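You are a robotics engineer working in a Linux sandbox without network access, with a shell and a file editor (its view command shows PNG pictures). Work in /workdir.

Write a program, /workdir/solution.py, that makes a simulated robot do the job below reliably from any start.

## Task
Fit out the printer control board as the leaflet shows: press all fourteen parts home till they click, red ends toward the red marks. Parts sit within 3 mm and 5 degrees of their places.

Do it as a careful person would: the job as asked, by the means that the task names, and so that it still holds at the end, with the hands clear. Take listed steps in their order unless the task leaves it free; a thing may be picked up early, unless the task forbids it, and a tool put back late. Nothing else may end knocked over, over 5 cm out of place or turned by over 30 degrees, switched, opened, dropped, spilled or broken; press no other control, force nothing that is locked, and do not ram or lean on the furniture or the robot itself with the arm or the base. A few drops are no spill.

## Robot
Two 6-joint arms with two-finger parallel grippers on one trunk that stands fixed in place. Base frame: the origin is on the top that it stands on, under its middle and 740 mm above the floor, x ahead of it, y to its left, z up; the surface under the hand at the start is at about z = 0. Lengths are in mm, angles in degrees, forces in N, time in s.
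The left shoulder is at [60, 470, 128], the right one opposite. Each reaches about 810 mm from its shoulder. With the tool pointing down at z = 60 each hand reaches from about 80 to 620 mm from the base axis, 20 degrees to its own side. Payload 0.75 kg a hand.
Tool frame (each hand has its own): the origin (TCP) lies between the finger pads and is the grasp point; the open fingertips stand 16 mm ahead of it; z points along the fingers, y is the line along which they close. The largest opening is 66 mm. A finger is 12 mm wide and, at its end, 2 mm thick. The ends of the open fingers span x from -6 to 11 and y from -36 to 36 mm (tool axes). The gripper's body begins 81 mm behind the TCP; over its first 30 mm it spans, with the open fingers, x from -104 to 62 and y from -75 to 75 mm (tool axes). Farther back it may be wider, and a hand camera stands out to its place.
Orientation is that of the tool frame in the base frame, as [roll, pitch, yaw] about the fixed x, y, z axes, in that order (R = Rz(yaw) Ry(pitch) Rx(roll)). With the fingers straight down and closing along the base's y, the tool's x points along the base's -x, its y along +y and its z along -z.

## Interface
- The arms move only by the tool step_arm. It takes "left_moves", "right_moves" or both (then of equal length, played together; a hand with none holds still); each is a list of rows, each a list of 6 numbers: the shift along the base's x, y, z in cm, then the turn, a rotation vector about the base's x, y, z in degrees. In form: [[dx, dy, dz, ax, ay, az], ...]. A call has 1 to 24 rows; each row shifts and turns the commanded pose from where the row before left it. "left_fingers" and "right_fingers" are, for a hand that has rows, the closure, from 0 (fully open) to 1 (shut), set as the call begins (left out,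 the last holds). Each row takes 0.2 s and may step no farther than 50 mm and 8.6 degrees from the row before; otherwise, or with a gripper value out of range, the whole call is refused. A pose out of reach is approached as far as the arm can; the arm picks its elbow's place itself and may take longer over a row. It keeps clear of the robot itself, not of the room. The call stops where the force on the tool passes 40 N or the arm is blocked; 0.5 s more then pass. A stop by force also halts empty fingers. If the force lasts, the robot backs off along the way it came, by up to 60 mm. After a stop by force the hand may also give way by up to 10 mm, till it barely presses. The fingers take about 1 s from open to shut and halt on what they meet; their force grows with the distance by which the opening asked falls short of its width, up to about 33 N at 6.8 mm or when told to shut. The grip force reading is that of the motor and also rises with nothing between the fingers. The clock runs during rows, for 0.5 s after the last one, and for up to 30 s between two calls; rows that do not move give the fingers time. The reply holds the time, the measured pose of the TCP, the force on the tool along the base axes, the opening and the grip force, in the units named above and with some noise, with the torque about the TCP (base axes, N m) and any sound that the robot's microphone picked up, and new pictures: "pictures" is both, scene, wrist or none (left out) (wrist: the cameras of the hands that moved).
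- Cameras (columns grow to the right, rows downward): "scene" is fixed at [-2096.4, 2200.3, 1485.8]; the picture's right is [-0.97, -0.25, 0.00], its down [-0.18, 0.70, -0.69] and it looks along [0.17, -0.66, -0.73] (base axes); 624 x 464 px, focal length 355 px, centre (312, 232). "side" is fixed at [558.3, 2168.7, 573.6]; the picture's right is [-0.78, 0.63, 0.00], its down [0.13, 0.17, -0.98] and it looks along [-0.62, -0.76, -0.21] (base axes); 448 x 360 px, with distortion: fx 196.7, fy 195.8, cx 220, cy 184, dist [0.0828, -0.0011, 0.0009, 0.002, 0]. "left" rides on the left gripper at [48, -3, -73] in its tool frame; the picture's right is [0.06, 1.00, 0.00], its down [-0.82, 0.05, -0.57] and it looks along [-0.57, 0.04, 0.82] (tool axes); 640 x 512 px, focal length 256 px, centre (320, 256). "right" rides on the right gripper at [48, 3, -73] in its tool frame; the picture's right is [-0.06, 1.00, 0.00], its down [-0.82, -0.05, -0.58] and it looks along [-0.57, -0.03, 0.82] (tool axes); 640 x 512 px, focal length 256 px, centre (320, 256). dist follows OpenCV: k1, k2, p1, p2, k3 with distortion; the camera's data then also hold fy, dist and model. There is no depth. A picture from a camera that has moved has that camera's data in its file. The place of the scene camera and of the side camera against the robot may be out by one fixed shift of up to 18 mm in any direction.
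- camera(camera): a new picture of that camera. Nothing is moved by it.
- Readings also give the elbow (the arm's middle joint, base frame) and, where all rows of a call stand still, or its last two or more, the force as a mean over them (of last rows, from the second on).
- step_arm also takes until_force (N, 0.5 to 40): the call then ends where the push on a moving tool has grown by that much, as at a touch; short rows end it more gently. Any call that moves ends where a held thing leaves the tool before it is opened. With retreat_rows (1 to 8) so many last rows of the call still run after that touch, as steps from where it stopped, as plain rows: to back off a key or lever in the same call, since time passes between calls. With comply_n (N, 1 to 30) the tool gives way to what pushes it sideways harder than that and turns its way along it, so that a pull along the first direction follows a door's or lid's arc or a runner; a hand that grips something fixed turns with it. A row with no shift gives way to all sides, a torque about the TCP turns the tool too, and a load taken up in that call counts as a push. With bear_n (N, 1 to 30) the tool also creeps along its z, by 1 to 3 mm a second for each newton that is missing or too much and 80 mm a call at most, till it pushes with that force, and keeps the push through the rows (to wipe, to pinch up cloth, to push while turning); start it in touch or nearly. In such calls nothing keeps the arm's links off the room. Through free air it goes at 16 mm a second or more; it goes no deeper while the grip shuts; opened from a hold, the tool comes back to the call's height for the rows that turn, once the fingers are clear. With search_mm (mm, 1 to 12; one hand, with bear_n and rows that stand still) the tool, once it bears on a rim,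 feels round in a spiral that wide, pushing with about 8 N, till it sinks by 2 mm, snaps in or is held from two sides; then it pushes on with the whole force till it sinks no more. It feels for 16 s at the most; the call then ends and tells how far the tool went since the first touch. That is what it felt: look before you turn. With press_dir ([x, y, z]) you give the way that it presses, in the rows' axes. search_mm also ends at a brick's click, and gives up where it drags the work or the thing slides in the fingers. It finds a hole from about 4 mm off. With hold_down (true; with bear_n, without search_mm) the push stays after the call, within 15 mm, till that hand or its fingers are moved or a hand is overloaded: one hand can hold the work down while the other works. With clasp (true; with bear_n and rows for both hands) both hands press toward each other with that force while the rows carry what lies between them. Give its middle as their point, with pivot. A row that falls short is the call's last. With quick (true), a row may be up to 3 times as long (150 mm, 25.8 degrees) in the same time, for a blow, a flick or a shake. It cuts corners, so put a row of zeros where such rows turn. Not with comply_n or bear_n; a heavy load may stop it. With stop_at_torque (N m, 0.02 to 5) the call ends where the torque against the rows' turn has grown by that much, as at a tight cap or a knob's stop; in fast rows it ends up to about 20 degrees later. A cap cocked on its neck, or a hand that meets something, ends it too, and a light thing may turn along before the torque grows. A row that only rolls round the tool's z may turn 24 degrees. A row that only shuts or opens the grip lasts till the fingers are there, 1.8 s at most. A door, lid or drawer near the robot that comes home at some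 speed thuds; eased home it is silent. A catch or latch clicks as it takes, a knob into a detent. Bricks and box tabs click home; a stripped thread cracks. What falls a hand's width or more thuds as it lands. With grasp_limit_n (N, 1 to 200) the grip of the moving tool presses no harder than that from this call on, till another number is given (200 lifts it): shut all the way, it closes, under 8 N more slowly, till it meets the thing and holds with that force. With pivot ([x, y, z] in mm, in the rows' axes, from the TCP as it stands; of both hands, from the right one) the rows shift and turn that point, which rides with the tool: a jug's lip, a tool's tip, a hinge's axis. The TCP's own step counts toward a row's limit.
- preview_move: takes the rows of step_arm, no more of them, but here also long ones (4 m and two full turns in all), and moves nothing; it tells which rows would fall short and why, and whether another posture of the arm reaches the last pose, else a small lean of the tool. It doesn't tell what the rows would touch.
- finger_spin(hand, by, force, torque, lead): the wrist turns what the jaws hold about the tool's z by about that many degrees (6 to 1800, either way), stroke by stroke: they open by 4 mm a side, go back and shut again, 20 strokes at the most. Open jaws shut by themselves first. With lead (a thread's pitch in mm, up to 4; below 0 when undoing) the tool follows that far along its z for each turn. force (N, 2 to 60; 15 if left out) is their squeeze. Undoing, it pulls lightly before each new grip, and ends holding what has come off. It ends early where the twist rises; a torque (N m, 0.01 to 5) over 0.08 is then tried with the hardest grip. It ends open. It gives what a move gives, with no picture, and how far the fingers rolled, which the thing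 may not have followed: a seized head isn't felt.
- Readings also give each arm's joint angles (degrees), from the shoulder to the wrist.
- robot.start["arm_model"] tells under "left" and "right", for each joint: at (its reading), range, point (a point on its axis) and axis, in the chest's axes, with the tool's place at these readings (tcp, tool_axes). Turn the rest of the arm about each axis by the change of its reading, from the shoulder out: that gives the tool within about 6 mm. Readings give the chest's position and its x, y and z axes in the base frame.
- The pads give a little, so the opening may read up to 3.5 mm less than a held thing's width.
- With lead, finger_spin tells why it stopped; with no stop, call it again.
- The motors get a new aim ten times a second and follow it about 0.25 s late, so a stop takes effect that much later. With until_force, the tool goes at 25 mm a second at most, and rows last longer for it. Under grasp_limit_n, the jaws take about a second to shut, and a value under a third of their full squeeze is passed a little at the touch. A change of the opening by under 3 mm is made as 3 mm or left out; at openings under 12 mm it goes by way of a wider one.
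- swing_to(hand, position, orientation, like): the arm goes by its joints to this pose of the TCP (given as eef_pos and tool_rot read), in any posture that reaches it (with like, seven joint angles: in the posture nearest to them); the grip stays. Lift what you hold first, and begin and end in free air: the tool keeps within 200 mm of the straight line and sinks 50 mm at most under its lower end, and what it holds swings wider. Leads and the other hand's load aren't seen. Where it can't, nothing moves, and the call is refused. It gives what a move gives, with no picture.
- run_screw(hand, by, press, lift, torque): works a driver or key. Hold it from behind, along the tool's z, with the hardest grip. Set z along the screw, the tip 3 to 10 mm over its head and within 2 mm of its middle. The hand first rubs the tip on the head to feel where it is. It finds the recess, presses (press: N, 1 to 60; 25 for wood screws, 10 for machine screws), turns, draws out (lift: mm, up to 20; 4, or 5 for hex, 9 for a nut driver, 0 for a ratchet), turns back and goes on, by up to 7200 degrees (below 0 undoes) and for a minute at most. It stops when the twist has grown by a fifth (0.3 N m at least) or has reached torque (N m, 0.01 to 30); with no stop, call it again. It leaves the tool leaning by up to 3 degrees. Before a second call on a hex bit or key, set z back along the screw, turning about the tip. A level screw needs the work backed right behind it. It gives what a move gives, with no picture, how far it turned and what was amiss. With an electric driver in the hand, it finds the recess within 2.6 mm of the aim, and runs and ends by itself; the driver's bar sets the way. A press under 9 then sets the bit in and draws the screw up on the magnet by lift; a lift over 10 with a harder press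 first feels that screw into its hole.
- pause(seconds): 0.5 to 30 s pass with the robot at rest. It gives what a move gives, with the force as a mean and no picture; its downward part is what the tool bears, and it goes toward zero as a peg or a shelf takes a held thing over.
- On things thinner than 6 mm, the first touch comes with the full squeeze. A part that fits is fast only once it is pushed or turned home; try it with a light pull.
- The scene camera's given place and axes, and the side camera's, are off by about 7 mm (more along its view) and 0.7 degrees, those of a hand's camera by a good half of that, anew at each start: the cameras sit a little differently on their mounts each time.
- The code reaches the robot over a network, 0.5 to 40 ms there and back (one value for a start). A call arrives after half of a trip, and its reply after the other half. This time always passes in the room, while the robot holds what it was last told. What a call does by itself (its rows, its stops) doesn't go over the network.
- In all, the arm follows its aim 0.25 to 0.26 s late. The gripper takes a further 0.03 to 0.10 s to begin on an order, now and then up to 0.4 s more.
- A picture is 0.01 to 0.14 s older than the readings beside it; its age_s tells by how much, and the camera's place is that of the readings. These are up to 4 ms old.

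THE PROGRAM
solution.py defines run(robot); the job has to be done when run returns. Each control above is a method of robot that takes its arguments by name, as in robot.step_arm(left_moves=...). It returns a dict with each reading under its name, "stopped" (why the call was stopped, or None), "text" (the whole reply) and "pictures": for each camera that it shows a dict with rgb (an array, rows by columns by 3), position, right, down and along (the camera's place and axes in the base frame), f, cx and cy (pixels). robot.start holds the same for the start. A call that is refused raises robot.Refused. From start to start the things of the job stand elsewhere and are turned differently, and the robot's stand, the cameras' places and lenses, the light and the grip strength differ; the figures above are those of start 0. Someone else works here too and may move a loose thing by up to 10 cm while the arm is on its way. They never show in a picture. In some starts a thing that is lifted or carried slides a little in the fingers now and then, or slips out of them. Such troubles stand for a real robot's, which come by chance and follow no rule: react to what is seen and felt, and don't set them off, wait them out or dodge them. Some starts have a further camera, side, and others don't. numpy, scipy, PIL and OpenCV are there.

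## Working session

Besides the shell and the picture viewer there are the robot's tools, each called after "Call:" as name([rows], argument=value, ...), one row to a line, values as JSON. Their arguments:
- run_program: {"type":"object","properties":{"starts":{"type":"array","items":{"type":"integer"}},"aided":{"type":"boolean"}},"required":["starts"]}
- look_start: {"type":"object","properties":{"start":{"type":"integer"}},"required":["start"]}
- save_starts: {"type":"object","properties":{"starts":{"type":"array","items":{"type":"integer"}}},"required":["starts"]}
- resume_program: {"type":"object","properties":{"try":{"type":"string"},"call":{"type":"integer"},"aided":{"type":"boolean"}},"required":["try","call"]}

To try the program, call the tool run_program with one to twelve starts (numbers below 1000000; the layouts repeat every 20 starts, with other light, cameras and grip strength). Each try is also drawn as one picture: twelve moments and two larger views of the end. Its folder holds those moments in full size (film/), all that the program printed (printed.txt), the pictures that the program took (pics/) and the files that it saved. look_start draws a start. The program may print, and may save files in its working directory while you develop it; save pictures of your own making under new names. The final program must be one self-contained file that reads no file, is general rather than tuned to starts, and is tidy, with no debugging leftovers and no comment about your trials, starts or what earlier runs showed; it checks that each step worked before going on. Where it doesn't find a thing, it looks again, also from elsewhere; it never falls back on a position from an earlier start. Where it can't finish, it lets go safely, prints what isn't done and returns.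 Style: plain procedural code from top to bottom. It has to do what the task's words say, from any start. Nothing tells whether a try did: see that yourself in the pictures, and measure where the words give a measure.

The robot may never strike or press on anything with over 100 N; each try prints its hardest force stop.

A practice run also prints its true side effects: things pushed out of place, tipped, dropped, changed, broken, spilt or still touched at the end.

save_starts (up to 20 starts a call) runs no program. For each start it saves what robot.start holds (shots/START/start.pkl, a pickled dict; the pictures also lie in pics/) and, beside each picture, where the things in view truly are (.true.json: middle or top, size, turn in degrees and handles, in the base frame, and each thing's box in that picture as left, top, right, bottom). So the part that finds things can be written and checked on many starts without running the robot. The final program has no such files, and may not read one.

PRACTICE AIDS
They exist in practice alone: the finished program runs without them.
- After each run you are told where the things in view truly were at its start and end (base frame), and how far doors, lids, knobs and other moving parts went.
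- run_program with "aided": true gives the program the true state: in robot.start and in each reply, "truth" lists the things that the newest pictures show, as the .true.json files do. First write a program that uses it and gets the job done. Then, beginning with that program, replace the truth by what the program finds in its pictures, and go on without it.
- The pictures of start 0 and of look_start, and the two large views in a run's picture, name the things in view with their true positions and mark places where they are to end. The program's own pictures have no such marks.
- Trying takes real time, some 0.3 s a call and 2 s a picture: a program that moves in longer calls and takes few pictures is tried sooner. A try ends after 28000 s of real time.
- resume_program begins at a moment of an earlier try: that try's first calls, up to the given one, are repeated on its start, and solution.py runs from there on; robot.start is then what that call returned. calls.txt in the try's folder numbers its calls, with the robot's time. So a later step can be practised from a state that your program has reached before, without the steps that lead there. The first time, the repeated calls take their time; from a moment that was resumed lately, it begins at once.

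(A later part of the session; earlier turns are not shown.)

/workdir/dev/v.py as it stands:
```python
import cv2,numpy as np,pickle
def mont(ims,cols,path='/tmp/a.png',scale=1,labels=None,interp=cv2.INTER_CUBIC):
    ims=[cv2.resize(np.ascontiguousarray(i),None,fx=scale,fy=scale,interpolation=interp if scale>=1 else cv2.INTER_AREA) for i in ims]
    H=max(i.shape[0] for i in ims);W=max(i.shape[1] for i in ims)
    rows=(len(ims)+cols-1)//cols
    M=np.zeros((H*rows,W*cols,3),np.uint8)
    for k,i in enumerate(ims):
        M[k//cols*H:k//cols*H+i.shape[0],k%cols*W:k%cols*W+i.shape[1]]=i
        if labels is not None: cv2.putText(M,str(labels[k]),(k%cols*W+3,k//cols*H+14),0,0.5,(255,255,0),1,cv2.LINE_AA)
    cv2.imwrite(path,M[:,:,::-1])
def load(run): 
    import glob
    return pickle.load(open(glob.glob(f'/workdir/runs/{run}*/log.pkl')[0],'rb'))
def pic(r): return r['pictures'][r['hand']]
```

View /tmp/a.png

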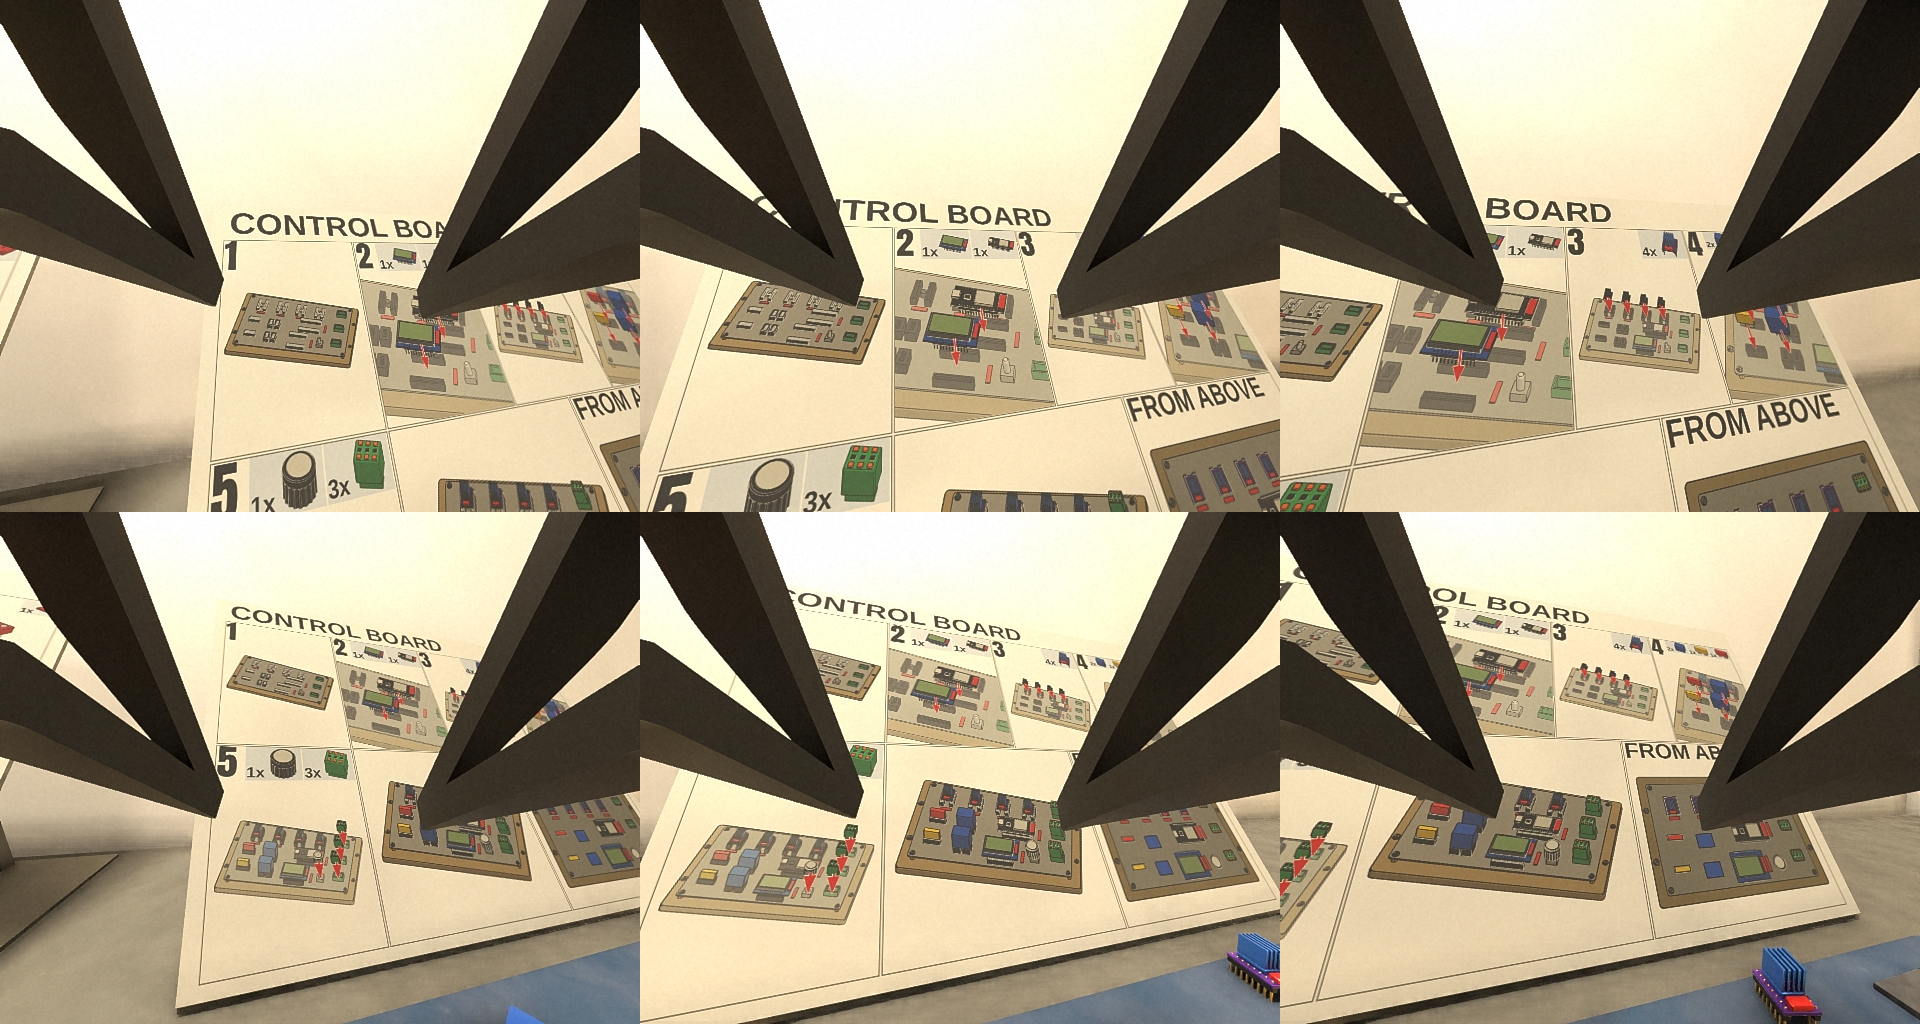

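View /tmp/b.png

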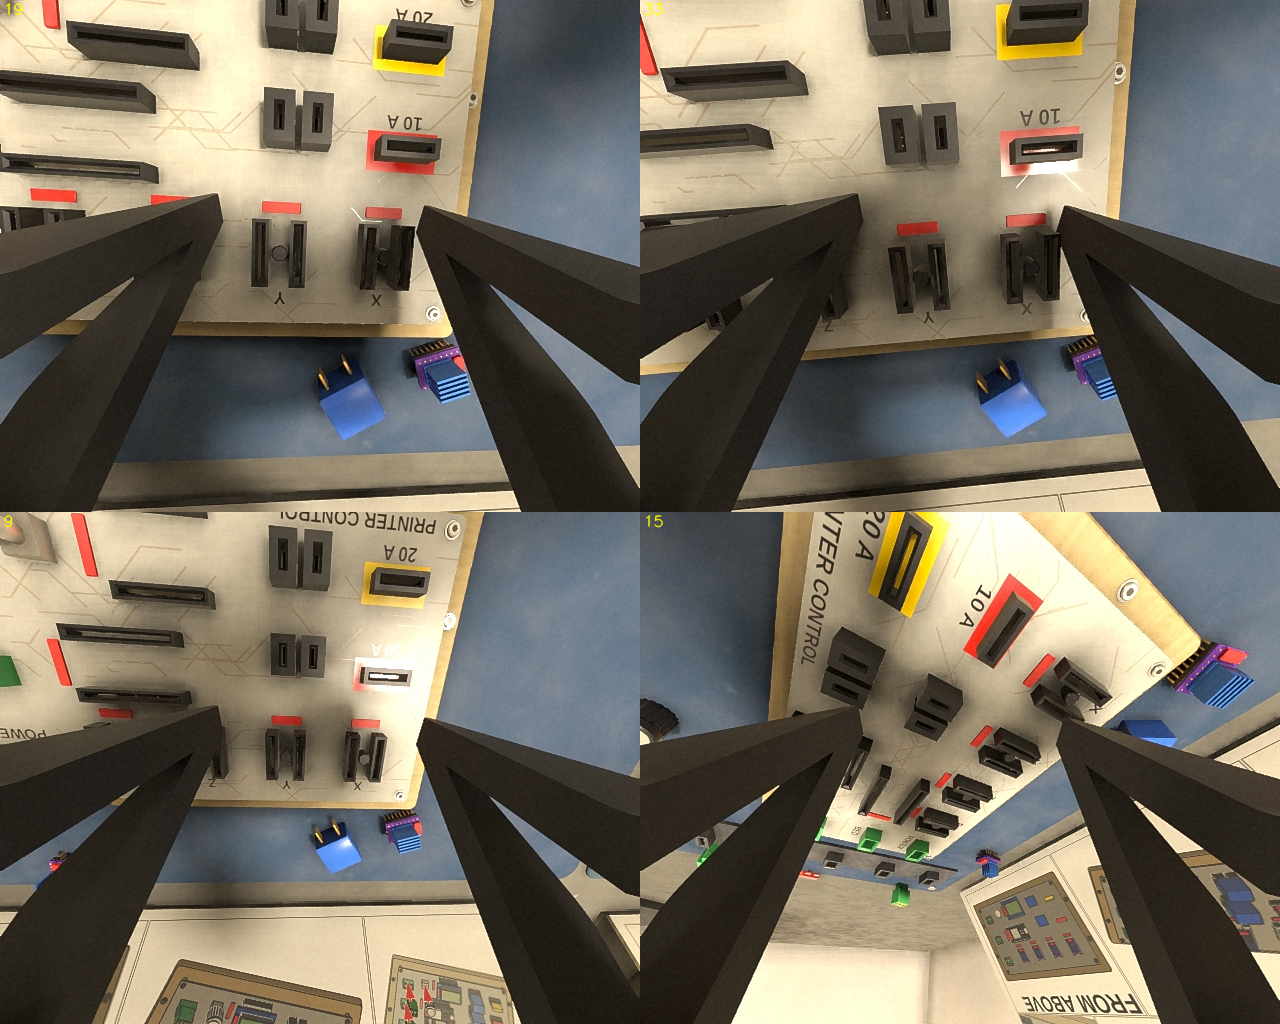

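```bash
cd /workdir; cat >> dev/v.py <<'EOF'
def ortho(p,x0,x1,y0,y1,z,s=4):
    X,Y=np.meshgrid(np.arange(x1,x0,-1/s),np.arange(y1,y0,-1/s),indexing='ij')
    P=np.stack([X,Y,X*0+z],-1)-p['position']
    d=P@p['along'];u=p['cx']+p['f']*(P@p['right'])/d;v=p['cy']+p['f']*(P@p['down'])/d
    return cv2.remap(p['rgb'],(u-.5).astype('f'),(v-.5).astype('f'),cv2.INTER_CUBIC)
EOF
python3 -c "
import sys; sys.path.insert(0,'dev')
from v import *
L=load('004')
ids=(10,12,22,23,29,30)
mont([pic(L[i])['rgb'] for i in ids],3,labels=ids,scale=0.8)
"
```

```text
(no output)
```

View /tmp/a.png

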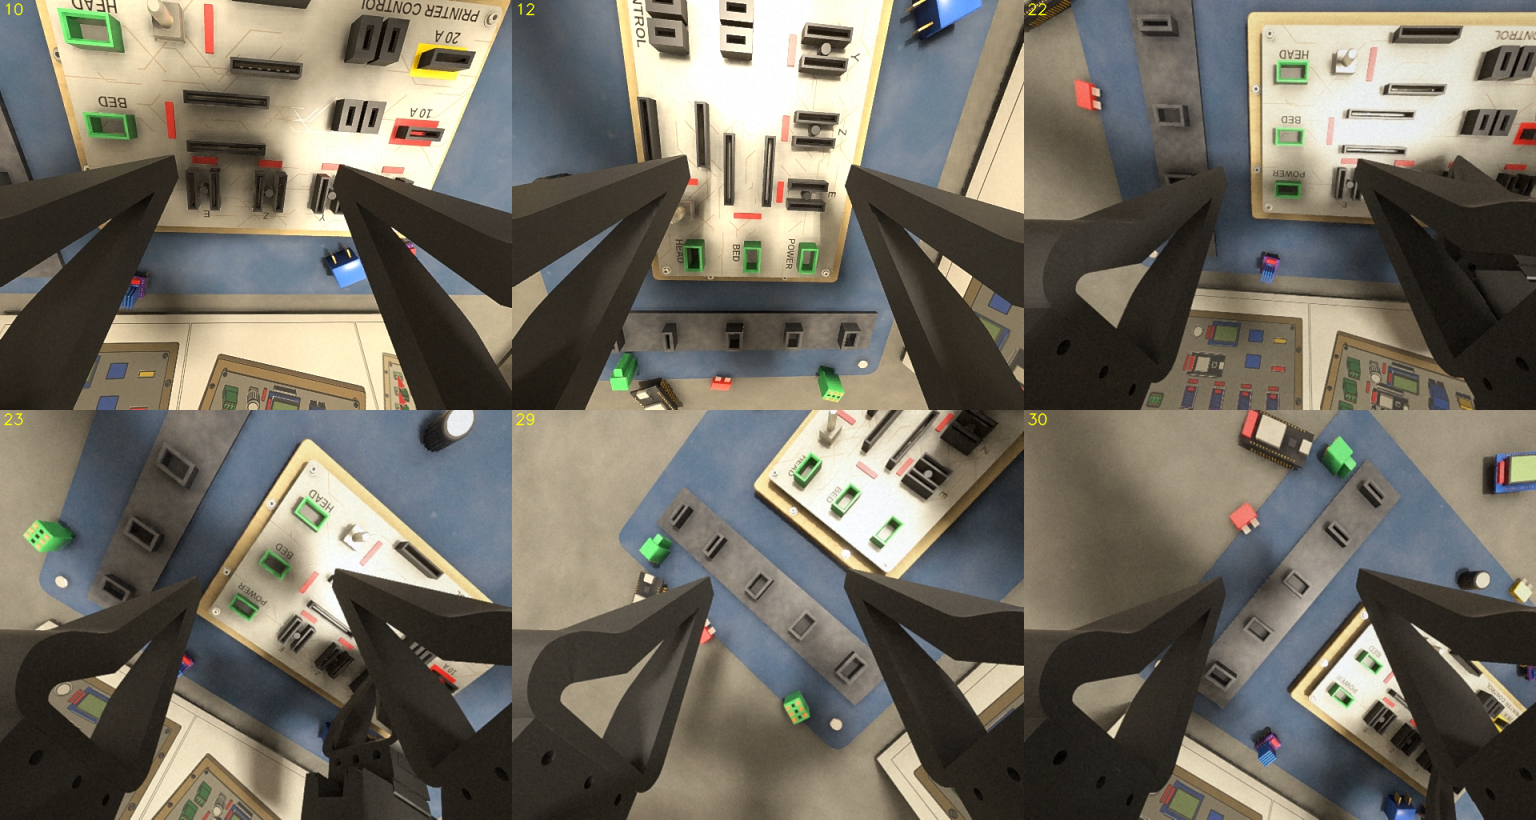

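```bash
cd /workdir; python3 -c "
import sys; sys.path.insert(0,'dev')
from v import *
d=pickle.load(open('shots/1/start.pkl','rb'))
p=d['pictures']['left']
im=p['rgb'][60:215,110:345]
im=cv2.resize(im,None,fx=6,fy=6,interpolation=cv2.INTER_CUBIC)
for u in range(120,345,20):
    cv2.line(im,(int((u-110+.5)*6),0),(int((u-110+.5)*6),12),(255,255,0),1); cv2.putText(im,str(u),((u-110)*6+5,22),0,.45,(255,255,0))
for v in range(60,215,20):
    cv2.line(im,(0,int((v-60+.5)*6)),(12,int((v-60+.5)*6)),(255,255,0),1); cv2.putText(im,str(v),(14,(v-60)*6+8),0,.45,(255,255,0))
cv2.imwrite('/tmp/a.png',im[:,:,::-1])
"
```

```text
(no output)
```

View /tmp/a.png

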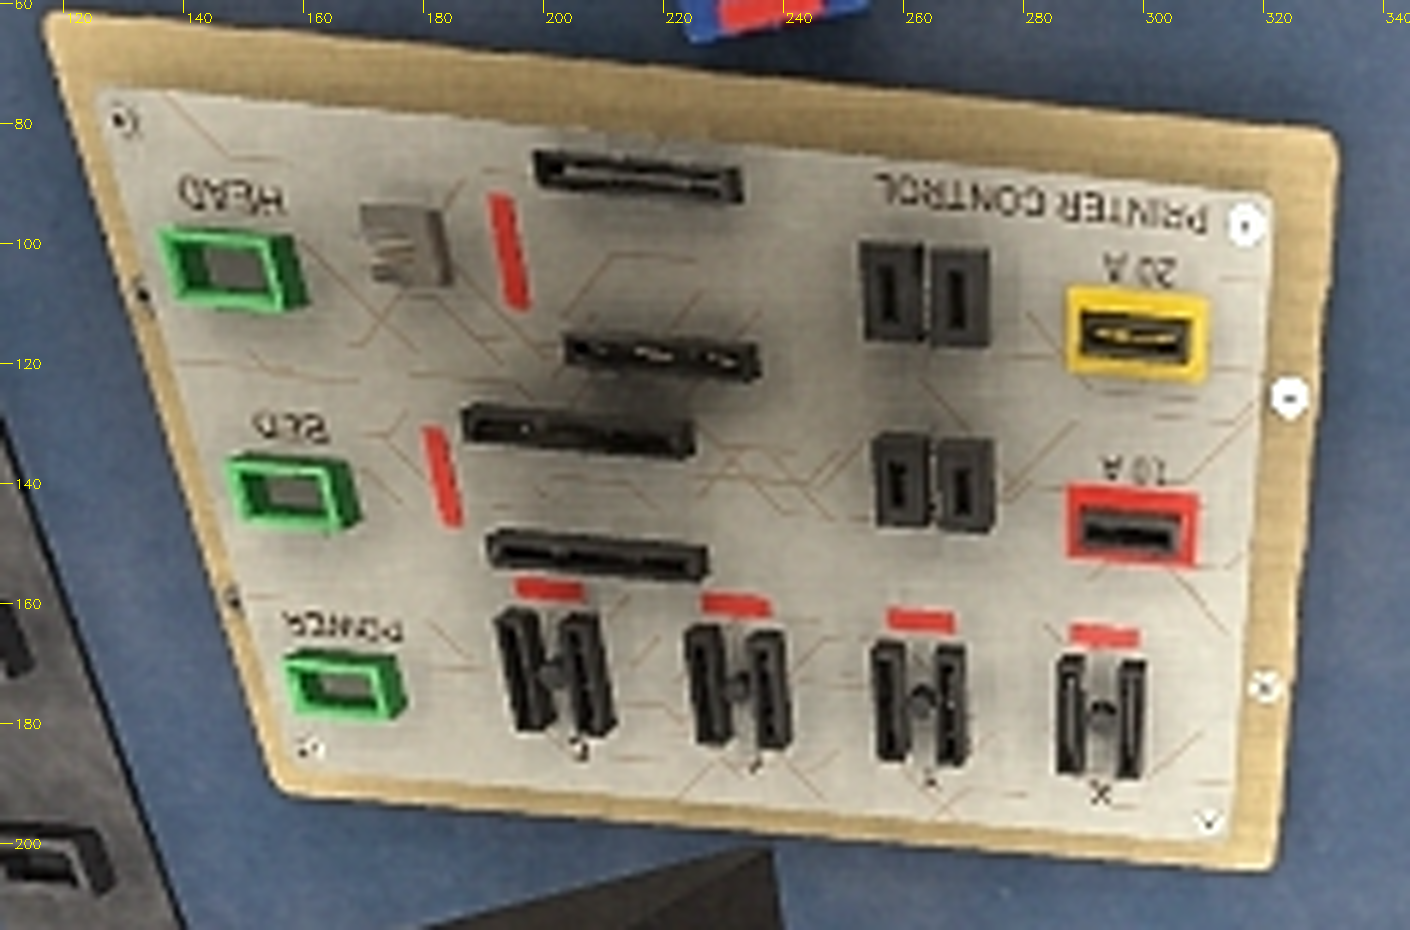

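```bash
cd /workdir; cat > /tmp/t.py <<'EOF'
import sys; sys.path.insert(0,'dev')
from v import *
from scipy.optimize import least_squares
from scipy.spatial.transform import Rotation as Rot
np.set_printoptions(suppress=True,precision=1,linewidth=150)
d=pickle.load(open('shots/1/start.pkl','rb'))
p=d['pictures']['left']
Z=lambda a:np.array(a,float)/6+[110,60]
uv=Z([(95,88),(1272,197),(1228,840),(290,758)])
R0=np.array([p['right'],p['down'],p['along']])
W=200
def cam(x): return Rot.from_rotvec(x[:3]).as_matrix()@R0,x[3:6]
def res(x):
    R,c=cam(x);P=np.array([[-x[6],-W/2,0],[-x[6],W/2,0],[x[6],W/2,0],[x[6],-W/2,0]])
    q=(P-c)@R.T; return (q[:,:2]/q[:,2:]*256.2+[320,256]-uv).ravel()
s=least_squares(res,np.r_[0,0,0,p['position']-[350,60,10],60]); print(s.x,s.fun,p['position'])
R,c=cam(s.x)
def bp(a,z=0):
    r=np.r_[(Z(a)-[320,256])/256.2,1]@R; return (c+r*(z-c[2])/r[2])[:2]
for n,pts,z in [('wood',[(42,12),(1340,130),(1278,868),(280,796)],-3),('red disp',[(488,194),(532,311)],0),('red proc',[(423,427),(464,528)],0),('redE',[(516,577),(585,602)],0),('redZ',[(702,592),(771,617)],0),('redY',[(887,608),(955,634)],0),('redX',[(1071,624),(1139,649)],0),('yel',[(1066,285),(1207,384)],0),('red',[(1067,485),(1197,567)],0),
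 ('head',[(158,227),(282,287)],7),('bed',[(222,454),(333,508)],7),('pow',[(283,649),(388,698)],7),('enc',[(360,203),(432,272)],6),('d1',[(532,149),(730,192)],7),('d2',[(563,335),(748,368)],7),('p1',[(461,403),(680,440)],7),('p2',[(486,530),(695,562)],7),
 ('r1a',[(859,241),(920,335)],7),('r1b',[(931,248),(990,340)],7),('r2a',[(871,433),(926,517)],7),('r2b',[(936,436),(992,522)],7),('fy',[(1078,308),(1192,355)],7),('fr',[(1080,512),(1183,548)],7),('Xa',[(1057,655),(1085,765)],7),('Xb',[(1117,659),(1146,768)],7),('Ea',[(497,608),(540,715)],7),('Eb',[(560,612),(600,720)],7)]:
    print(n,*[bp(a,z) for a in pts])
EOF
python3 /tmp/t.py
```

```text
[ -0.    0.    0.  -71.  108.8 311.   58.3] [-0.  0.  0. -0. -0. -0.  0. -0.] [266.9 158.6 347.4]
wood [ -68.2 -107.3] [-68.6 110.6] [ 64.9 111.2] [  68.4 -106.7]
red disp [-48.1 -35.8] [-30.6 -31.5]
red proc [ -9.6 -56. ] [  8.  -52.2]
redE [ 16.4 -43.8] [ 20.1 -30.8]
redZ [16.1 -7. ] [19.8  6.2]
redY [16.1 29.5] [19.9 42.9]
redX [16. 66.] [19.7 79.7]
yel [-42.4  64.8] [-28.8  90.5]
red [-9.6 65.1] [ 3.1 90.4]
head [-39.2 -91.3] [-31.7 -72.1]
bed [ -3.1 -91.4] [  4.7 -72.9]
pow [ 32.6 -90.3] [ 40.7 -71.4]
enc [-45.5 -55.5] [-36.1 -45.3]
d1 [-55.7 -23.7] [-52.2   8.9]
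d2 [-28.2 -23.5] [-25.6   9. ]
p1 [-15.6 -44.3] [-12.7  -5. ]
p2 [  6.2 -44.4] [ 8.7 -5.1]
r1a [-46.8  30.3] [-33.3  40.1]
r1b [-46.7  42.6] [-33.6  52.4]
r2a [-16.8  30.3] [-3.2 39.7]
r2b [-17.3  42.2] [-3.3 52.1]
fy [-39.7  67.9] [-34.1  88. ]
fr [-6.5 68.5] [-1.8 88. ]
Xa [20.2 64.3] [41.9 70. ]
Xb [19.9 76.1] [41.4 82.5]
Ea [ 20.7 -45.3] [ 41.5 -40.8]
Eb [ 20.4 -32.9] [ 41.4 -28.7]
```

```bash
cd /workdir; cat > dev/ba.py <<'EOF'
"""Edge-based bundle adjustment of box models (development tool)."""
import numpy as np, cv2
from scipy.spatial.transform import Rotation as Rot
COL=dict(pcb=(205,198,180),wood=(200,170,110),mat=(70,90,125),black=(55,52,50),red=(225,55,45),yellow=(235,195,35),green=(70,190,90),steel=(150,140,125),table=(130,120,105))
def cast(lo,hi,o,d):
    with np.errstate(divide='ignore',invalid='ignore'):
        inv=(1/d).astype('f'); tn=np.full((len(d),len(lo)),-np.inf,'f'); tf=-tn
        for k in range(3):
            a=inv[:,k,None]*(lo[:,k]-o[k]).astype('f'); b=inv[:,k,None]*(hi[:,k]-o[k]).astype('f')
            tn=np.maximum(tn,np.minimum(a,b)); tf=np.minimum(tf,np.maximum(a,b))
    tn[(tn>tf)|(tn<0)]=np.inf
    i=tn.argmin(1); t=tn[np.arange(len(d)),i]
    return t,np.where(np.isfinite(t),i,-1)
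def samples(lo,hi,step):
    out=[]
    for b in range(len(lo)):
        for a in range(3):
            n=int((hi[b,a]-lo[b,a])/step)
            if n<1: continue
            j,k=[x for x in range(3) if x!=a]
            for sj in(0,1):
                for sk in(0,1):
                    w=np.zeros((n,5)); w[:,a]=(np.arange(n)+.5)/n; w[:,j]=sj; w[:,k]=sk; w[:,3]=b; w[:,4]=a; out.append(w)
    w=np.vstack(out); return w[:,:3],w[:,3].astype(int),w[:,4].astype(int)
def measure(img,mask,K,R,c,lo,hi,col,bg,step,rng,mincon=30):
    f,cx,cy=K
    w,b,a=samples(lo,hi,step); P=lo[b]+w*(hi[b]-lo[b]); q=(P-c)@R.T
    ok=q[:,2]>10; uv=q[:,:2]/np.maximum(q[:,2:],1)*f+[cx,cy]
    H,W=img.shape[:2]
    ok&=(uv[:,0]>rng+2)&(uv[:,0]<W-rng-2)&(uv[:,1]>rng+2)&(uv[:,1]<H-rng-2)
    w,b,a,P,q,uv=[x[ok] for x in(w,b,a,P,q,uv)]
    ok=~mask[uv[:,1].astype(int),uv[:,0].astype(int)]
    w,b,a,P,q,uv=[x[ok] for x in(w,b,a,P,q,uv)]
    e=R.T[a]; t=e[:,:2]-q[:,:2]/q[:,2:]*e[:,2:]; t/=np.linalg.norm(t,axis=1,keepdims=True)+1e-9; n=np.c_[-t[:,1],t[:,0]]
    def side(s):
        d=np.c_[(uv+s*n-[cx,cy])/f,np.ones(len(uv))]@R
        return cast(lo,hi,c,d)
    (t1,i1),(t2,i2)=side(.05),side(-.05); (_,j1),(_,j2)=side(1.6),side(-1.6)
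    C=np.vstack([col,bg]); dc=C[i1]-C[i2]; nc=np.linalg.norm(dc,axis=1)
    ok=(((i1==b)&(abs(t1-q[:,2])<1))|((i2==b)&(abs(t2-q[:,2])<1)))&(np.minimum(t1,t2)>q[:,2]-1)&(nc>mincon)&(C[j1]==C[i1]).all(1)&(C[j2]==C[i2]).all(1)
    w,b,a,P,q,uv,t,n,dc,nc=[x[ok] for x in(w,b,a,P,q,uv,t,n,dc,nc)]
    s=np.arange(-rng-1,rng+1.01,.5); pr=0
    for k in(-1,0,1):
        g=(uv[:,None]+s[None,:,None]*n[:,None]+k*t[:,None]-.5).astype('f')
        pr=pr+cv2.remap(img,g[...,0],g[...,1],cv2.INTER_LINEAR)/3
    g=np.einsum('nsc,nc->ns',pr[:,2:]-pr[:,:-2],dc/nc[:,None]); s=s[1:-1]
    k=(g*np.exp(-.5*(s/(rng*1.2))**2))[:,1:-1].argmax(1)+1; i=np.arange(len(k))
    g0,g1,g2=g[i,k-1],g[i,k],g[i,k+1]; den=g0-2*g1+g2
    off=s[k]+.5*np.clip(.5*(g0-g2)/np.minimum(den,-1e-6),-1,1)
    wt=np.clip(g1/(.25*nc),0,1)**2*(g1>=g0)*(g1>=g2)
    # d(n.uv)/dq
    G=np.c_[n*f/q[:,2:],-(n*q[:,:2]).sum(1)*f/q[:,2]**2]
    return dict(w=w,b=b,a=a,P=P,q=q,uv=uv,n=n,off=off,wt=wt,G=G,Jc=np.c_[np.cross(q,G),-G@R])
def update(R,c,x): return Rot.from_rotvec(x[:3]).as_matrix()@R,c+x[3:6]
def refine(img,mask,K,R,c,lo,hi,col,bg,step=3,rngs=(14,10,7,5,3,2)):
    for rng in rngs:
        m=measure(img,mask,K,R,c,lo,hi,col,bg,step,rng); x=np.zeros(6)
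        for it in range(6):
            r=m['off']-m['Jc']@x; W=m['wt']/(1+(r/(rng*(.6 if it<2 else .25)))**2)**2
            x=np.linalg.solve(m['Jc'].T@(m['Jc']*W[:,None])+np.diag([30]*3+[1e-3]*3),m['Jc'].T@(W*m['off']))
        R,c=update(R,c,x)
    r=m['off']-m['Jc']@x
    return R,c,(m['wt']*(abs(r)<.7)).sum()/max(len(r),1),len(r)
def draw(rgb,m,s=2,box=None):
    x0,y0,x1,y1=box or (0,0,rgb.shape[1],rgb.shape[0])
    im=cv2.resize(np.ascontiguousarray(rgb[y0:y1,x0:x1]),None,fx=s,fy=s,interpolation=cv2.INTER_CUBIC)
    for (u,v),w in zip(m['uv'],m['wt']):
        cv2.circle(im,(int(((u-x0)*s-.5)*8),int(((v-y0)*s-.5)*8)),8,(0,255,255) if w>.3 else (255,0,255),-1,cv2.LINE_AA,3)
    return im
EOF
cat > dev/board_ba.py <<'EOF'
import sys; sys.path.insert(0,'dev')
from v import *; from ba import *
np.set_printoptions(suppress=True,precision=2,linewidth=150)
B=[('wood',-68,68,-109,109,-9,-3,'wood'),('pcb',-58.3,58.3,-100,100,-1.6,0,'pcb'),
('mdisp',-48,-30.5,-35.7,-31.6,0,.1,'red'),('mproc',-9.6,8,-56,-52.2,0,.1,'red')]
for k,y in enumerate((-37.3,-.4,36.2,72.9)):
    B+=[(f'm{k}',16.1,19.9,y-6.6,y+6.6,0,.1,'red'),(f'da{k}',20.3,41.6,y-9,y-3.4,0,7,'black'),(f'db{k}',20.3,41.6,y+3.4,y+9,0,7,'black')]
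B+=[('yel',-42.4,-28.8,65,90.5,0,.1,'yellow'),('red',-9.8,3.4,65,90.5,0,.1,'red'),('fy',-39,-32.5,67.8,88,0,7,'black'),('fr',-6.4,0,67.8,88,0,7,'black')]
for k,x in enumerate((-35.5,.6,36.6)): B+=[(f't{k}',x-4.5,x+4.5,-90.5,-72,0,7,'green')]
B+=[('d1',-56.5,-51.5,-23.6,9,0,7,'black'),('d2',-29.4,-24.4,-23.6,9,0,7,'black'),('p1',-16.6,-11.6,-44.4,-5,0,7,'black'),('p2',5,10,-44.4,-5,0,7,'black')]
for k,x in enumerate((-40,-10)): B+=[(f'ra{k}',x-6.8,x+6.8,30.3,40,0,7,'black'),(f'rb{k}',x-6.8,x+6.8,42.4,52.2,0,7,'black')]
B+=[('enc',-45.5,-35.5,-55.5,-45.3,0,6,'steel')]
names=[b[0] for b in B]; A=np.array([b[1:7] for b in B],float); lo=A[:,0::2].copy(); hi=A[:,1::2].copy(); col=np.array([COL[b[7]] for b in B],float); bg=np.array([COL['mat']],float)
def views():
    L=load('004'); L3=load('003'); V=[]
    masks={}
    for h in('left','right'):
        ims=[pic(r)['rgb'] for r in L[1:]+L3 if r['hand']==h and r['pictures'] and r[h+'_finger_gap']>65]
        m=np.percentile(np.array(ims).max(3),92,axis=0)<85
        m=cv2.morphologyEx(m.astype('u1'),cv2.MORPH_OPEN,np.ones((5,5)))
        masks[h]=cv2.dilate(m,np.ones((11,11)))>0
    for nm,r in [(f'a{i}',L[i]) for i in list(range(9,20))+[22,23,24,25,26,29,30,32,33,36,37]]+[(f'b{i}',L3[i]) for i in(5,6,7,8)]:
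        p=pic(r); V.append(dict(name=nm,r=r,h=r['hand'],img=p['rgb'].astype('f'),rgb=p['rgb'],mask=masks[r['hand']],R0=np.array([p['right'],p['down'],p['along']]),c0=p['position']))
    return V
if __name__=='__main__':
    V=views(); K=(256.2,320,256); rng=np.random.default_rng(0)
    for v in V:
        best=None
        prev=[u for u in V if 'R' in u and u['h']==v['h'] and u['score']>.5]
        for k in range(30):
            R=Rot.from_matrix(v['R0']).as_matrix(); c=v['c0']-[350,40,12]
            if prev and k<12:
                u=prev[rng.integers(len(prev))]; c=v['c0']+u['c']-u['c0']; R=u['R']@u['R0'].T@R
                R=Rot.from_matrix(R).as_matrix()
            else: R,c=update(R,c,np.r_[rng.normal(0,.03,3),rng.normal(0,10,3)])
            try: o=refine(v['img'],v['mask'],K,R,c,lo,hi,col,bg,rngs=(20,14,10,7,5,3,2))
            except Exception as e: continue
            if o[3]>80 and(best is None or o[2]>best[2]): best=o
            if best and best[2]>.5: break
        v['R'],v['c'],v['score']=best[:3]
        print(v['name'],v['h'],k,round(best[2],2),best[3],v['c0']-v['c'],Rot.from_matrix(v['R'].T@v['R0']).as_rotvec(degrees=True),flush=True)
    pickle.dump([(v['R'],v['c'],v['score']) for v in V],open('/tmp/poses.pkl','wb'))
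EOF
time python3 dev/board_ba.py
```

```text
a9 left 29 0.18 719 [394.86  46.3   32.87] [  1.68 -15.57  -0.86]
a10 left 29 0.2 794 [395.65  61.    18.55] [  3.27 -12.87   0.99]
a11 left 29 0.29 867 [347.25  57.66  36.86] [ 1.64 -2.53 -0.26]
a12 left 29 0.2 754 [370.48  65.36  17.79] [ 7.32 -7.43  3.34]
a13 left 29 0.27 642 [389.06  31.9   35.46] [  1.75 -17.8   -0.91]
a14 left 29 0.27 665 [341.55  41.73  17.77] [ 2.11  4.77 -1.08]
a15 left 29 0.22 714 [351.96  62.82  22.54] [ 4.53 -3.45  1.12]
a16 left 29 0.16 534 [340.87  39.29  21.41] [ 0.77 -2.01 -1.45]
a17 left 29 0.23 531 [343.51  17.5   20.53] [ 0.67 -1.2  -1.68]
a18 left 29 0.29 497 [342.08  44.71  33.38] [ 1.34 -3.62 -1.  ]
a19 left 29 0.19 728 [370.47  65.9   10.22] [ 2.68 -5.21 -0.79]
a22 right 29 0.31 637 [349.73  53.74  22.22] [-2.72 -2.78  4.76]
a23 right 29 0.33 617 [335.38  55.76  20.74] [-1.25  1.77  4.16]
a24 right 29 0.25 671 [376.41  27.32  23.26] [ -2.82 -11.05   4.57]
a25 right 29 0.32 563 [353.14  50.32  27.56] [-3.4  -1.96  6.64]
a26 right 29 0.4 514 [348.36  42.59  23.47] [-4.68 -0.75  5.04]
a29 right 29 0.44 428 [358.5   46.67  21.19] [-1.64 -2.16  5.86]
a30 right 29 0.4 416 [337.58  48.82  23.05] [-0.88  0.46  5.58]
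a32 right 29 0.31 768 [343.3   62.87  42.6 ] [ 2.26 -0.55  6.85]
a33 left 29 0.23 632 [393.07  61.18  20.47] [  2.25 -13.35  -0.95]
a36 right 29 0.26 790 [331.92  50.86  24.34] [-1.08  0.94  5.5 ]
a37 left 29 0.22 621 [392.91  54.82  21.32] [  2.27 -13.2   -1.1 ]
b5 right 29 0.31 783 [329.91 102.13  45.64] [9.76 0.16 5.88]
b6 right 29 0.46 436 [341.2   60.77  34.04] [ 0.53 -1.96  6.14]
b7 right 11 0.52 164 [358.05  32.2   47.49] [-5.01 -9.23  2.85]
b8 right 29 0.41 598 [341.69  58.13  24.63] [-0.96 -2.18  6.46]
real	0m39.488s
user	0m39.313s
sys	0m0.245s
```

```bash
cd /workdir; cat > dev/boot.py <<'EOF'
import sys; sys.path.insert(0,'dev')
from board_ba import *
from scipy.optimize import least_squares
V=views(); sift=cv2.SIFT_create(contrastThreshold=.015); s=4
x0,x1,y0,y1,z=260,440,-90,190,20
for v in V:
    p=pic(v['r']); o=ortho(p,x0,x1,y0,y1,z,s); m=ortho(dict(p,rgb=(~v['mask']).astype('u1')*255),x0,x1,y0,y1,z,s)>250
    g=cv2.cvtColor(o,cv2.COLOR_RGB2GRAY); m=cv2.erode(m.astype('u1'),np.ones((9,9)))
    br=cv2.blur(((o[...,0]>110)&(o[...,0]>o[...,2])).astype('f'),(25,25))>.6
    kp=sift.detect(g,(m&br).astype('u1'))
    kp=[cv2.KeyPoint(*k.pt,k.size,0,k.response,k.octave) for k in {k.pt:k for k in kp}.values()]
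    kp,de=sift.compute(g,kp); pt=np.array([k.pt for k in kp])
    P=np.c_[x1-pt[:,1]/s,y1-pt[:,0]/s,np.full(len(pt),z)]; q=(P-v['c0'])@v['R0'].T
    v['uv']=q[:,:2]/q[:,2:]*256.2+[320,256]; v['de']=de; v['pt']=pt
M=[]
for i,a in enumerate(V):
    for j,b in enumerate(V[:i]):
        mm=[m for m,n in cv2.BFMatcher().knnMatch(a['de'],b['de'],k=2) if m.distance<.8*n.distance]
        if len(mm)<15: continue
        ia=np.array([m.queryIdx for m in mm]); ib=np.array([m.trainIdx for m in mm])
        ok=np.linalg.norm(a['pt'][ia]-b['pt'][ib],axis=1)<150; ia,ib=ia[ok],ib[ok]
        if len(ia)<15: continue
        H,inl=cv2.findHomography(a['pt'][ia],b['pt'][ib],cv2.RANSAC,2); inl=inl.ravel()>0
        if inl.sum()>=15: M.append((i,j,a['uv'][ia[inl]],b['uv'][ib[inl]]))
print(len(M),sum(len(m[2]) for m in M),[sum(len(m[2]) for m in M if i in m[:2]) for i in range(len(V))])
I=np.concatenate([[m[0]]*len(m[2]) for m in M]);J=np.concatenate([[m[1]]*len(m[2]) for m in M]);UA=np.vstack([m[2] for m in M]);UB=np.vstack([m[3] for m in M])
R0=Rot.from_matrix([v['R0'] for v in V]); c0=np.array([v['c0'] for v in V])-[350,40,z]; hh=np.array([v['h']=='right' for v in V])*1
def cams(x): y=x[2:].reshape(-1,6); return (Rot.from_rotvec(y[:,:3]/100)*R0).as_matrix(),c0+y[:,3:],256.2+x[hh]
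def res(x):
    R,c,f=cams(x); d=np.einsum('ni,nij->nj',np.c_[(UA-[320,256])/f[I,None],np.ones(len(I))],R[I]); P=c[I]-d*(c[I,2]/d[:,2])[:,None]
    q=np.einsum('nij,nj->ni',R[J],P-c[J]); return np.r_[(q[:,:2]/q[:,2:]*f[J,None]+[320,256]-UB).ravel(),x[2:]*.01,x[:2]*.001]
x=np.zeros(2+6*len(V))
for sc in(5,.5): x=least_squares(res,x,loss='soft_l1' if sc>1 else 'cauchy',f_scale=sc,max_nfev=25).x
R,c,f=cams(x); print('f',x[:2]+256.2,np.median(abs(res(x))))
for k,v in enumerate(V): print(v['name'],v['h'],v['c0']-c[k],Rot.from_matrix(R[k].T@v['R0']).as_rotvec(degrees=True))
pickle.dump((R,c,f),open('/tmp/boot.pkl','wb'))
EOF
time python3 dev/boot.py
```

```text
144 5478 [581, 802, 687, 534, 634, 483, 516, 490, 591, 662, 581, 492, 530, 357, 321, 425, 184, 185, 103, 378, 77, 427, 221, 197, 117, 381]
f [255.97 255.43] 0.14928152956591134
a9 left [346.47  35.78  36.05] [ 2.36 -2.48 -2.25]
a10 left [349.02  38.02  36.49] [ 2.18 -2.61 -1.62]
a11 left [349.74  41.87  30.56] [ 2.19 -3.23 -2.31]
a12 left [353.38  43.57  30.67] [ 1.98 -3.34 -1.27]
a13 left [353.47  41.55  28.1 ] [ 1.58 -3.49 -2.81]
a14 left [355.53  42.92  28.05] [ 2.8  -2.87 -2.58]
a15 left [343.24  43.69  28.84] [ 2.   -2.17 -3.23]
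a16 left [339.73  36.08  29.11] [ 1.07 -2.6  -3.13]
a17 left [340.67  34.58  29.46] [ 0.78 -2.67 -3.34]
a18 left [347.29  29.54  31.37] [ 1.26 -3.07 -2.74]
a19 left [350.58  37.54  37.99] [ 2.97 -2.3  -2.21]
a22 right [349.93  44.14  14.11] [-2.49 -0.12  3.56]
a23 right [346.28  43.69  12.13] [-2.47  0.4   2.94]
a24 right [349.17  47.17  16.4 ] [-2.42  0.19  3.06]
a25 right [359.61  39.34  20.27] [-2.9  -1.18  4.84]
a26 right [355.77  30.07  19.93] [-4.77 -1.03  3.22]
a29 right [360.18  42.78  15.98] [-0.96 -0.82  4.81]
a30 right [345.89  43.78  12.46] [-1.52  0.87  3.72]
a32 right [360.54  40.54  17.54] [-2.63 -1.12  4.69]
a33 left [348.62  37.15  37.57] [ 2.76 -2.34 -2.44]
a36 right [350.28  28.48   2.46] [-5.17  0.19  2.25]
a37 left [348.33  36.54  37.34] [ 2.7  -2.27 -2.57]
b5 right [351.49  43.23  12.62] [-3.6  -0.57  3.27]
b6 right [351.45  43.78  13.46] [-1.59 -0.36  4.15]
b7 right [344.37  50.96  17.92] [0.59 1.19 6.38]
b8 right [349.59  42.36  13.78] [-1.66 -0.2   4.18]
real	0m19.041s
user	0m30.535s
sys	0m0.751s
```

```bash
cd /workdir; cat > dev/orth.py <<'EOF'
import sys; sys.path.insert(0,'dev')
from board_ba import *
import warnings; warnings.simplefilter('ignore')
def mosaic(V,Rs,cs,z,x0,x1,y0,y1,s,q=50,near=1e9):
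    st=[]
    for v,R,c in zip(V,Rs,cs):
        p=dict(position=c,right=R[0],down=R[1],along=R[2],f=256.2,cx=320,cy=256,rgb=v['rgb'])
        o=ortho(p,x0,x1,y0,y1,z,s).astype('f'); m=ortho(dict(p,rgb=(~v['mask']).astype('u1')*255),x0,x1,y0,y1,z,s)>250
        X,Y=np.meshgrid(np.arange(x1,x0,-1/s),np.arange(y1,y0,-1/s),indexing='ij')
        m&=np.hypot(np.hypot(X-c[0],Y-c[1]),c[2])<near
        o[~m]=np.nan; st.append(o)
    st=np.sort(np.array(st),0); n=np.isfinite(st).sum(0)
    return np.nan_to_num(np.take_along_axis(st,np.clip((n*q/100).astype(int),0,len(st)-1)[None],0)[0]).clip(0,255).astype('u1').copy()
def grid(im,x0,x1,y0,y1,s,d=10):
    for x in range(int(np.ceil(x0/d))*d,int(x1),d): cv2.line(im,(0,int((x1-x)*s)),(8,int((x1-x)*s)),(0,255,255)); cv2.putText(im,str(x),(10,int((x1-x)*s)+4),0,.4,(0,255,255))
    for y in range(int(np.ceil(y0/d))*d,int(y1),d): cv2.line(im,(int((y1-y)*s),0),(int((y1-y)*s),8),(0,255,255)); cv2.putText(im,str(y),(int((y1-y)*s)-8,20),0,.4,(0,255,255))
    return im
if __name__=='__main__':
    V=views(); R,c,f=pickle.load(open('/tmp/boot.pkl','rb'))
    a=(-80,80,-120,120,5)
    mont([grid(mosaic(V,R,c,0,*a,q=60),*a)],1)
EOF
time python3 dev/orth.py
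```

```text
real	0m3.742s
user	0m3.160s
sys	0m1.073s
```

View /tmp/a.png

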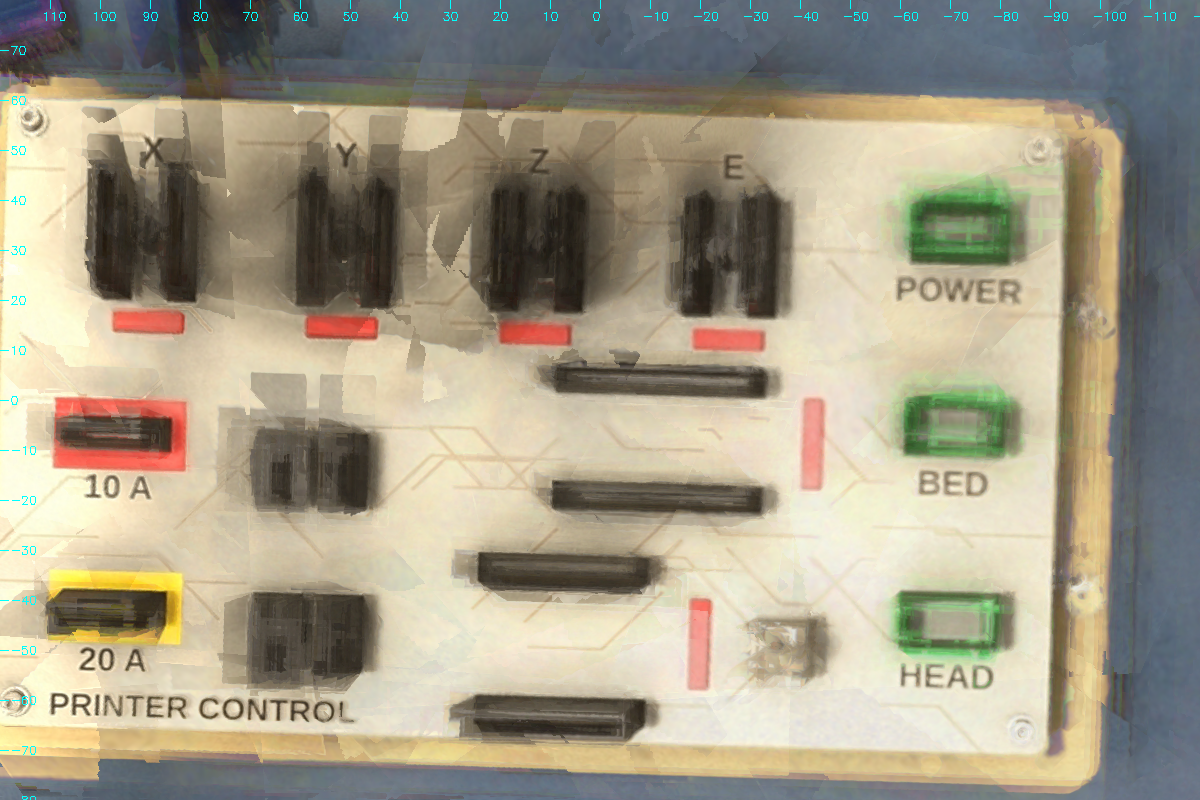

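```bash
cd /workdir; cat > dev/board_ba2.py <<'EOF'
import sys; sys.path.insert(0,'dev')
from orth import *
V=views(); R,c,f=pickle.load(open('/tmp/boot.pkl','rb')); K=(256.2,320,256)
px=lambda u,v:np.array([80-v/5,120-u/5])
S=np.array([px(32,119),px(1039,149),px(1022,730),px(15,701)]); ctr=S.mean(0); d=(S[0]-S[1]+S[3]-S[2])/2; sc=200/np.linalg.norm(d); ang=np.arctan2(d[1],d[0])-np.pi/2
Q=Rot.from_euler('z',-ang).as_matrix(); c=(c-np.r_[ctr,0])@Q.T*sc; R=R@Q.T
T=lambda u,v:(Q[:2,:2]@(px(u,v)-ctr)*sc)
B=[('wood',-73,66,-117,117,-12,-6,'wood'),('pcb',-62.5,62.5,-105,105,-1.6,0,'pcb')]
def add(n,u,v,sx,sy,h,m): x,y=T(u,v); B.append((n,x-sx/2,x+sx/2,y-sy/2,y+sy/2,0,h,m))
add('mdisp',699,644,18,4,.1,'red'); add('mproc',813,444,18,4,.1,'red')
for k,(u,v) in enumerate(((148,322),(342,328),(535,334),(729,340))):
    add(f'm{k}',u,v,4,14,.1,'red'); add(f'da{k}',u-29,v-81,23.5,5.6,6,'black'); add(f'db{k}',u+34,v-79,23.5,5.6,6,'black')
add('yel',116,608,14,26,.1,'yellow'); add('red',120,434,14,26,.1,'red'); add('fy',116,608,6,20,8,'black'); add('fr',120,434,6,20,8,'black')
for k,(u,v) in enumerate(((961,238),(954,431),(948,623))): add(f't{k}',u,v,10,19,8,'green')
add('d1',560,712,5.6,34,6,'black');add('d2',564,567,5.6,34,6,'black');add('p1',658,498,5.6,42,6,'black');add('p2',661,382,5.6,42,6,'black')
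for k,(u,v) in enumerate(((312,476),(308,636))): add(f'ra{k}',u-31,v,14,10.5,9,'black'); add(f'rb{k}',u+31,v+1,14,10.5,9,'black')
add('enc',782,647,12,12,6,'steel')
names=[b[0] for b in B]; A=np.array([b[1:7] for b in B],float); lo=A[:,0::2].copy(); hi=A[:,1::2].copy(); col=np.array([COL[b[7]] for b in B],float)
nb=len(B); N=6*nb+6*len(V)
for it,rng in enumerate((6,5,4,4,3,3,2,2,2)):
    Js=[];rs=[];ws=[]
    for k,v in enumerate(V):
        m=measure(v['img'],v['mask'],K,R[k],c[k],lo,hi,col,bg,2.5,rng); n=len(m['off']); J=np.zeros((n,N),'f'); GP=m['G']@R[k]; i=np.arange(n)
        for a in range(3): J[i,m['b']*6+a]=GP[:,a]*(1-m['w'][:,a]); J[i,m['b']*6+3+a]=GP[:,a]*m['w'][:,a]
        J[:,6*nb+6*k:6*nb+6*k+6]=m['Jc']; Js.append(J); rs.append(m['off']); ws.append(m['wt']); v['m']=m
    J=np.vstack(Js).astype(float);r0=np.concatenate(rs);w0=np.concatenate(ws); x=np.zeros(N)
    pri=np.r_[np.full(6*nb,.5),np.tile([1e7]*3+[1e3]*3 if it<4 else [1e3]*3+[.1]*3,len(V))]
    for b,n in enumerate(names):
        if b>1: pri[6*b+2]=1e8
        if hi[b,2]<.5 and b>0: pri[6*b+5]=1e8
    if it>=4: pri[[6*names.index('m0')+j for j in(0,1)]+[6*names.index('m3')+j for j in(0,1)]]=1e6
    for j in range(4):
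        W=w0/(1+((r0-J@x)/(rng*.3))**2)**2; x=np.linalg.solve(J.T@(J*W[:,None])+np.diag(pri),J.T@(W*r0))
    y=x[:6*nb].reshape(-1,6); lo+=y[:,:3]; hi+=y[:,3:]
    for k in range(len(V)): R[k],c[k]=update(R[k],c[k],x[6*nb+6*k:][:6])
    print(it,len(r0),np.median(abs(r0-J@x)))
for n,a,b in zip(names,lo,hi): print(n,'c',(a+b)[:2]/2,'size',(b-a)[:2],'z',a[2].round(1),b[2].round(2))
pickle.dump((R,c,lo,hi,col,names),open('/tmp/ba2.pkl','wb'))
mont([draw(V[k]['rgb'],V[k]['m'],2,(0,0,640,360)) for k in(1,10)],1)
EOF
time python3 dev/board_ba2.py
```

```text
0 17762 0.31296908992497846
1 17431 0.24334907957331625
2 17684 0.21548611575125404
3 17531 0.20819882815905297
4 17658 0.1791386437750175
5 17467 0.17027651348744105
6 17505 0.1589908269151117
7 17451 0.15614766880541253
8 17561 0.15490415369326993
wood c [-4.99 -0.04] size [135.29 231.68] z -10.3 -9.18
pcb c [-0.1  -0.05] size [124.96 209.69] z -1.5 -0.0
mdisp c [-42.59 -35.33] size [18.38  4.27] z 0.0 0.1
mproc c [ -2.1  -56.54] size [18.27  4.22] z -0.0 0.1
m0 c [18.1  75.75] size [ 4.14 14.28] z -0.0 0.1
da0 c [34.23 82.08] size [23.46  5.62] z -0.0 8.39
db0 c [34.22 69.27] size [23.49  5.65] z -0.0 8.41
m1 c [18.09 37.36] size [ 4.12 14.28] z 0.0 0.1
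da1 c [34.18 43.77] size [23.48  5.61] z -0.0 8.47
db1 c [34.17 30.95] size [23.43  5.64] z -0.0 8.39
m2 c [18.09 -0.96] size [ 4.15 14.29] z 0.0 0.1
da2 c [34.19  5.45] size [23.41  5.65] z -0.0 8.36
db2 c [34.18 -7.38] size [23.38  5.61] z -0.0 8.39
m3 c [ 18.07 -39.36] size [ 4.12 14.32] z 0.0 0.1
da3 c [ 34.21 -32.92] size [23.42  5.59] z -0.0 8.35
db3 c [ 34.2  -45.77] size [23.4   5.56] z -0.0 8.37
yel c [-38.5   80.81] size [13.62 25.99] z 0.0 0.1
red c [-4.21 80.66] size [14.08 26.19] z 0.0 0.1
fy c [-38.39  80.74] size [ 6.76 20.49] z 0.0 8.58
fr c [-4.12 80.73] size [ 6.72 20.53] z 0.0 8.47
t0 c [ 40.01 -84.76] size [10.98 19.64] z -0.0 6.43
t1 c [  1.52 -84.79] size [10.62 19.82] z -0.0 6.3
t2 c [-36.45 -84.78] size [11.52 19.53] z -0.0 5.21
d1 c [-56.6   -8.02] size [ 5.58 33.66] z -0.0 8.47
d2 c [-28.35  -8.  ] size [ 5.62 33.74] z -0.0 8.49
p1 c [-13.61 -26.17] size [ 5.64 41.4 ] z -0.0 8.43
p2 c [  9.38 -26.21] size [ 5.58 41.4 ] z -0.0 8.42
ra0 c [-10.19  48.53] size [15.33  9.56] z -0.0 9.92
rb0 c [-10.2   36.35] size [15.28  9.64] z -0.0 9.97
ra1 c [-42.44  48.5 ] size [15.31  9.61] z -0.0 10.0
rb1 c [-42.43  36.36] size [15.3   9.64] z -0.0 10.04
enc c [-42.6  -52.42] size [11.6  11.89] z 0.0 7.01
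real	0m4.073s
user	0m6.620s
sys	0m0.308s
```

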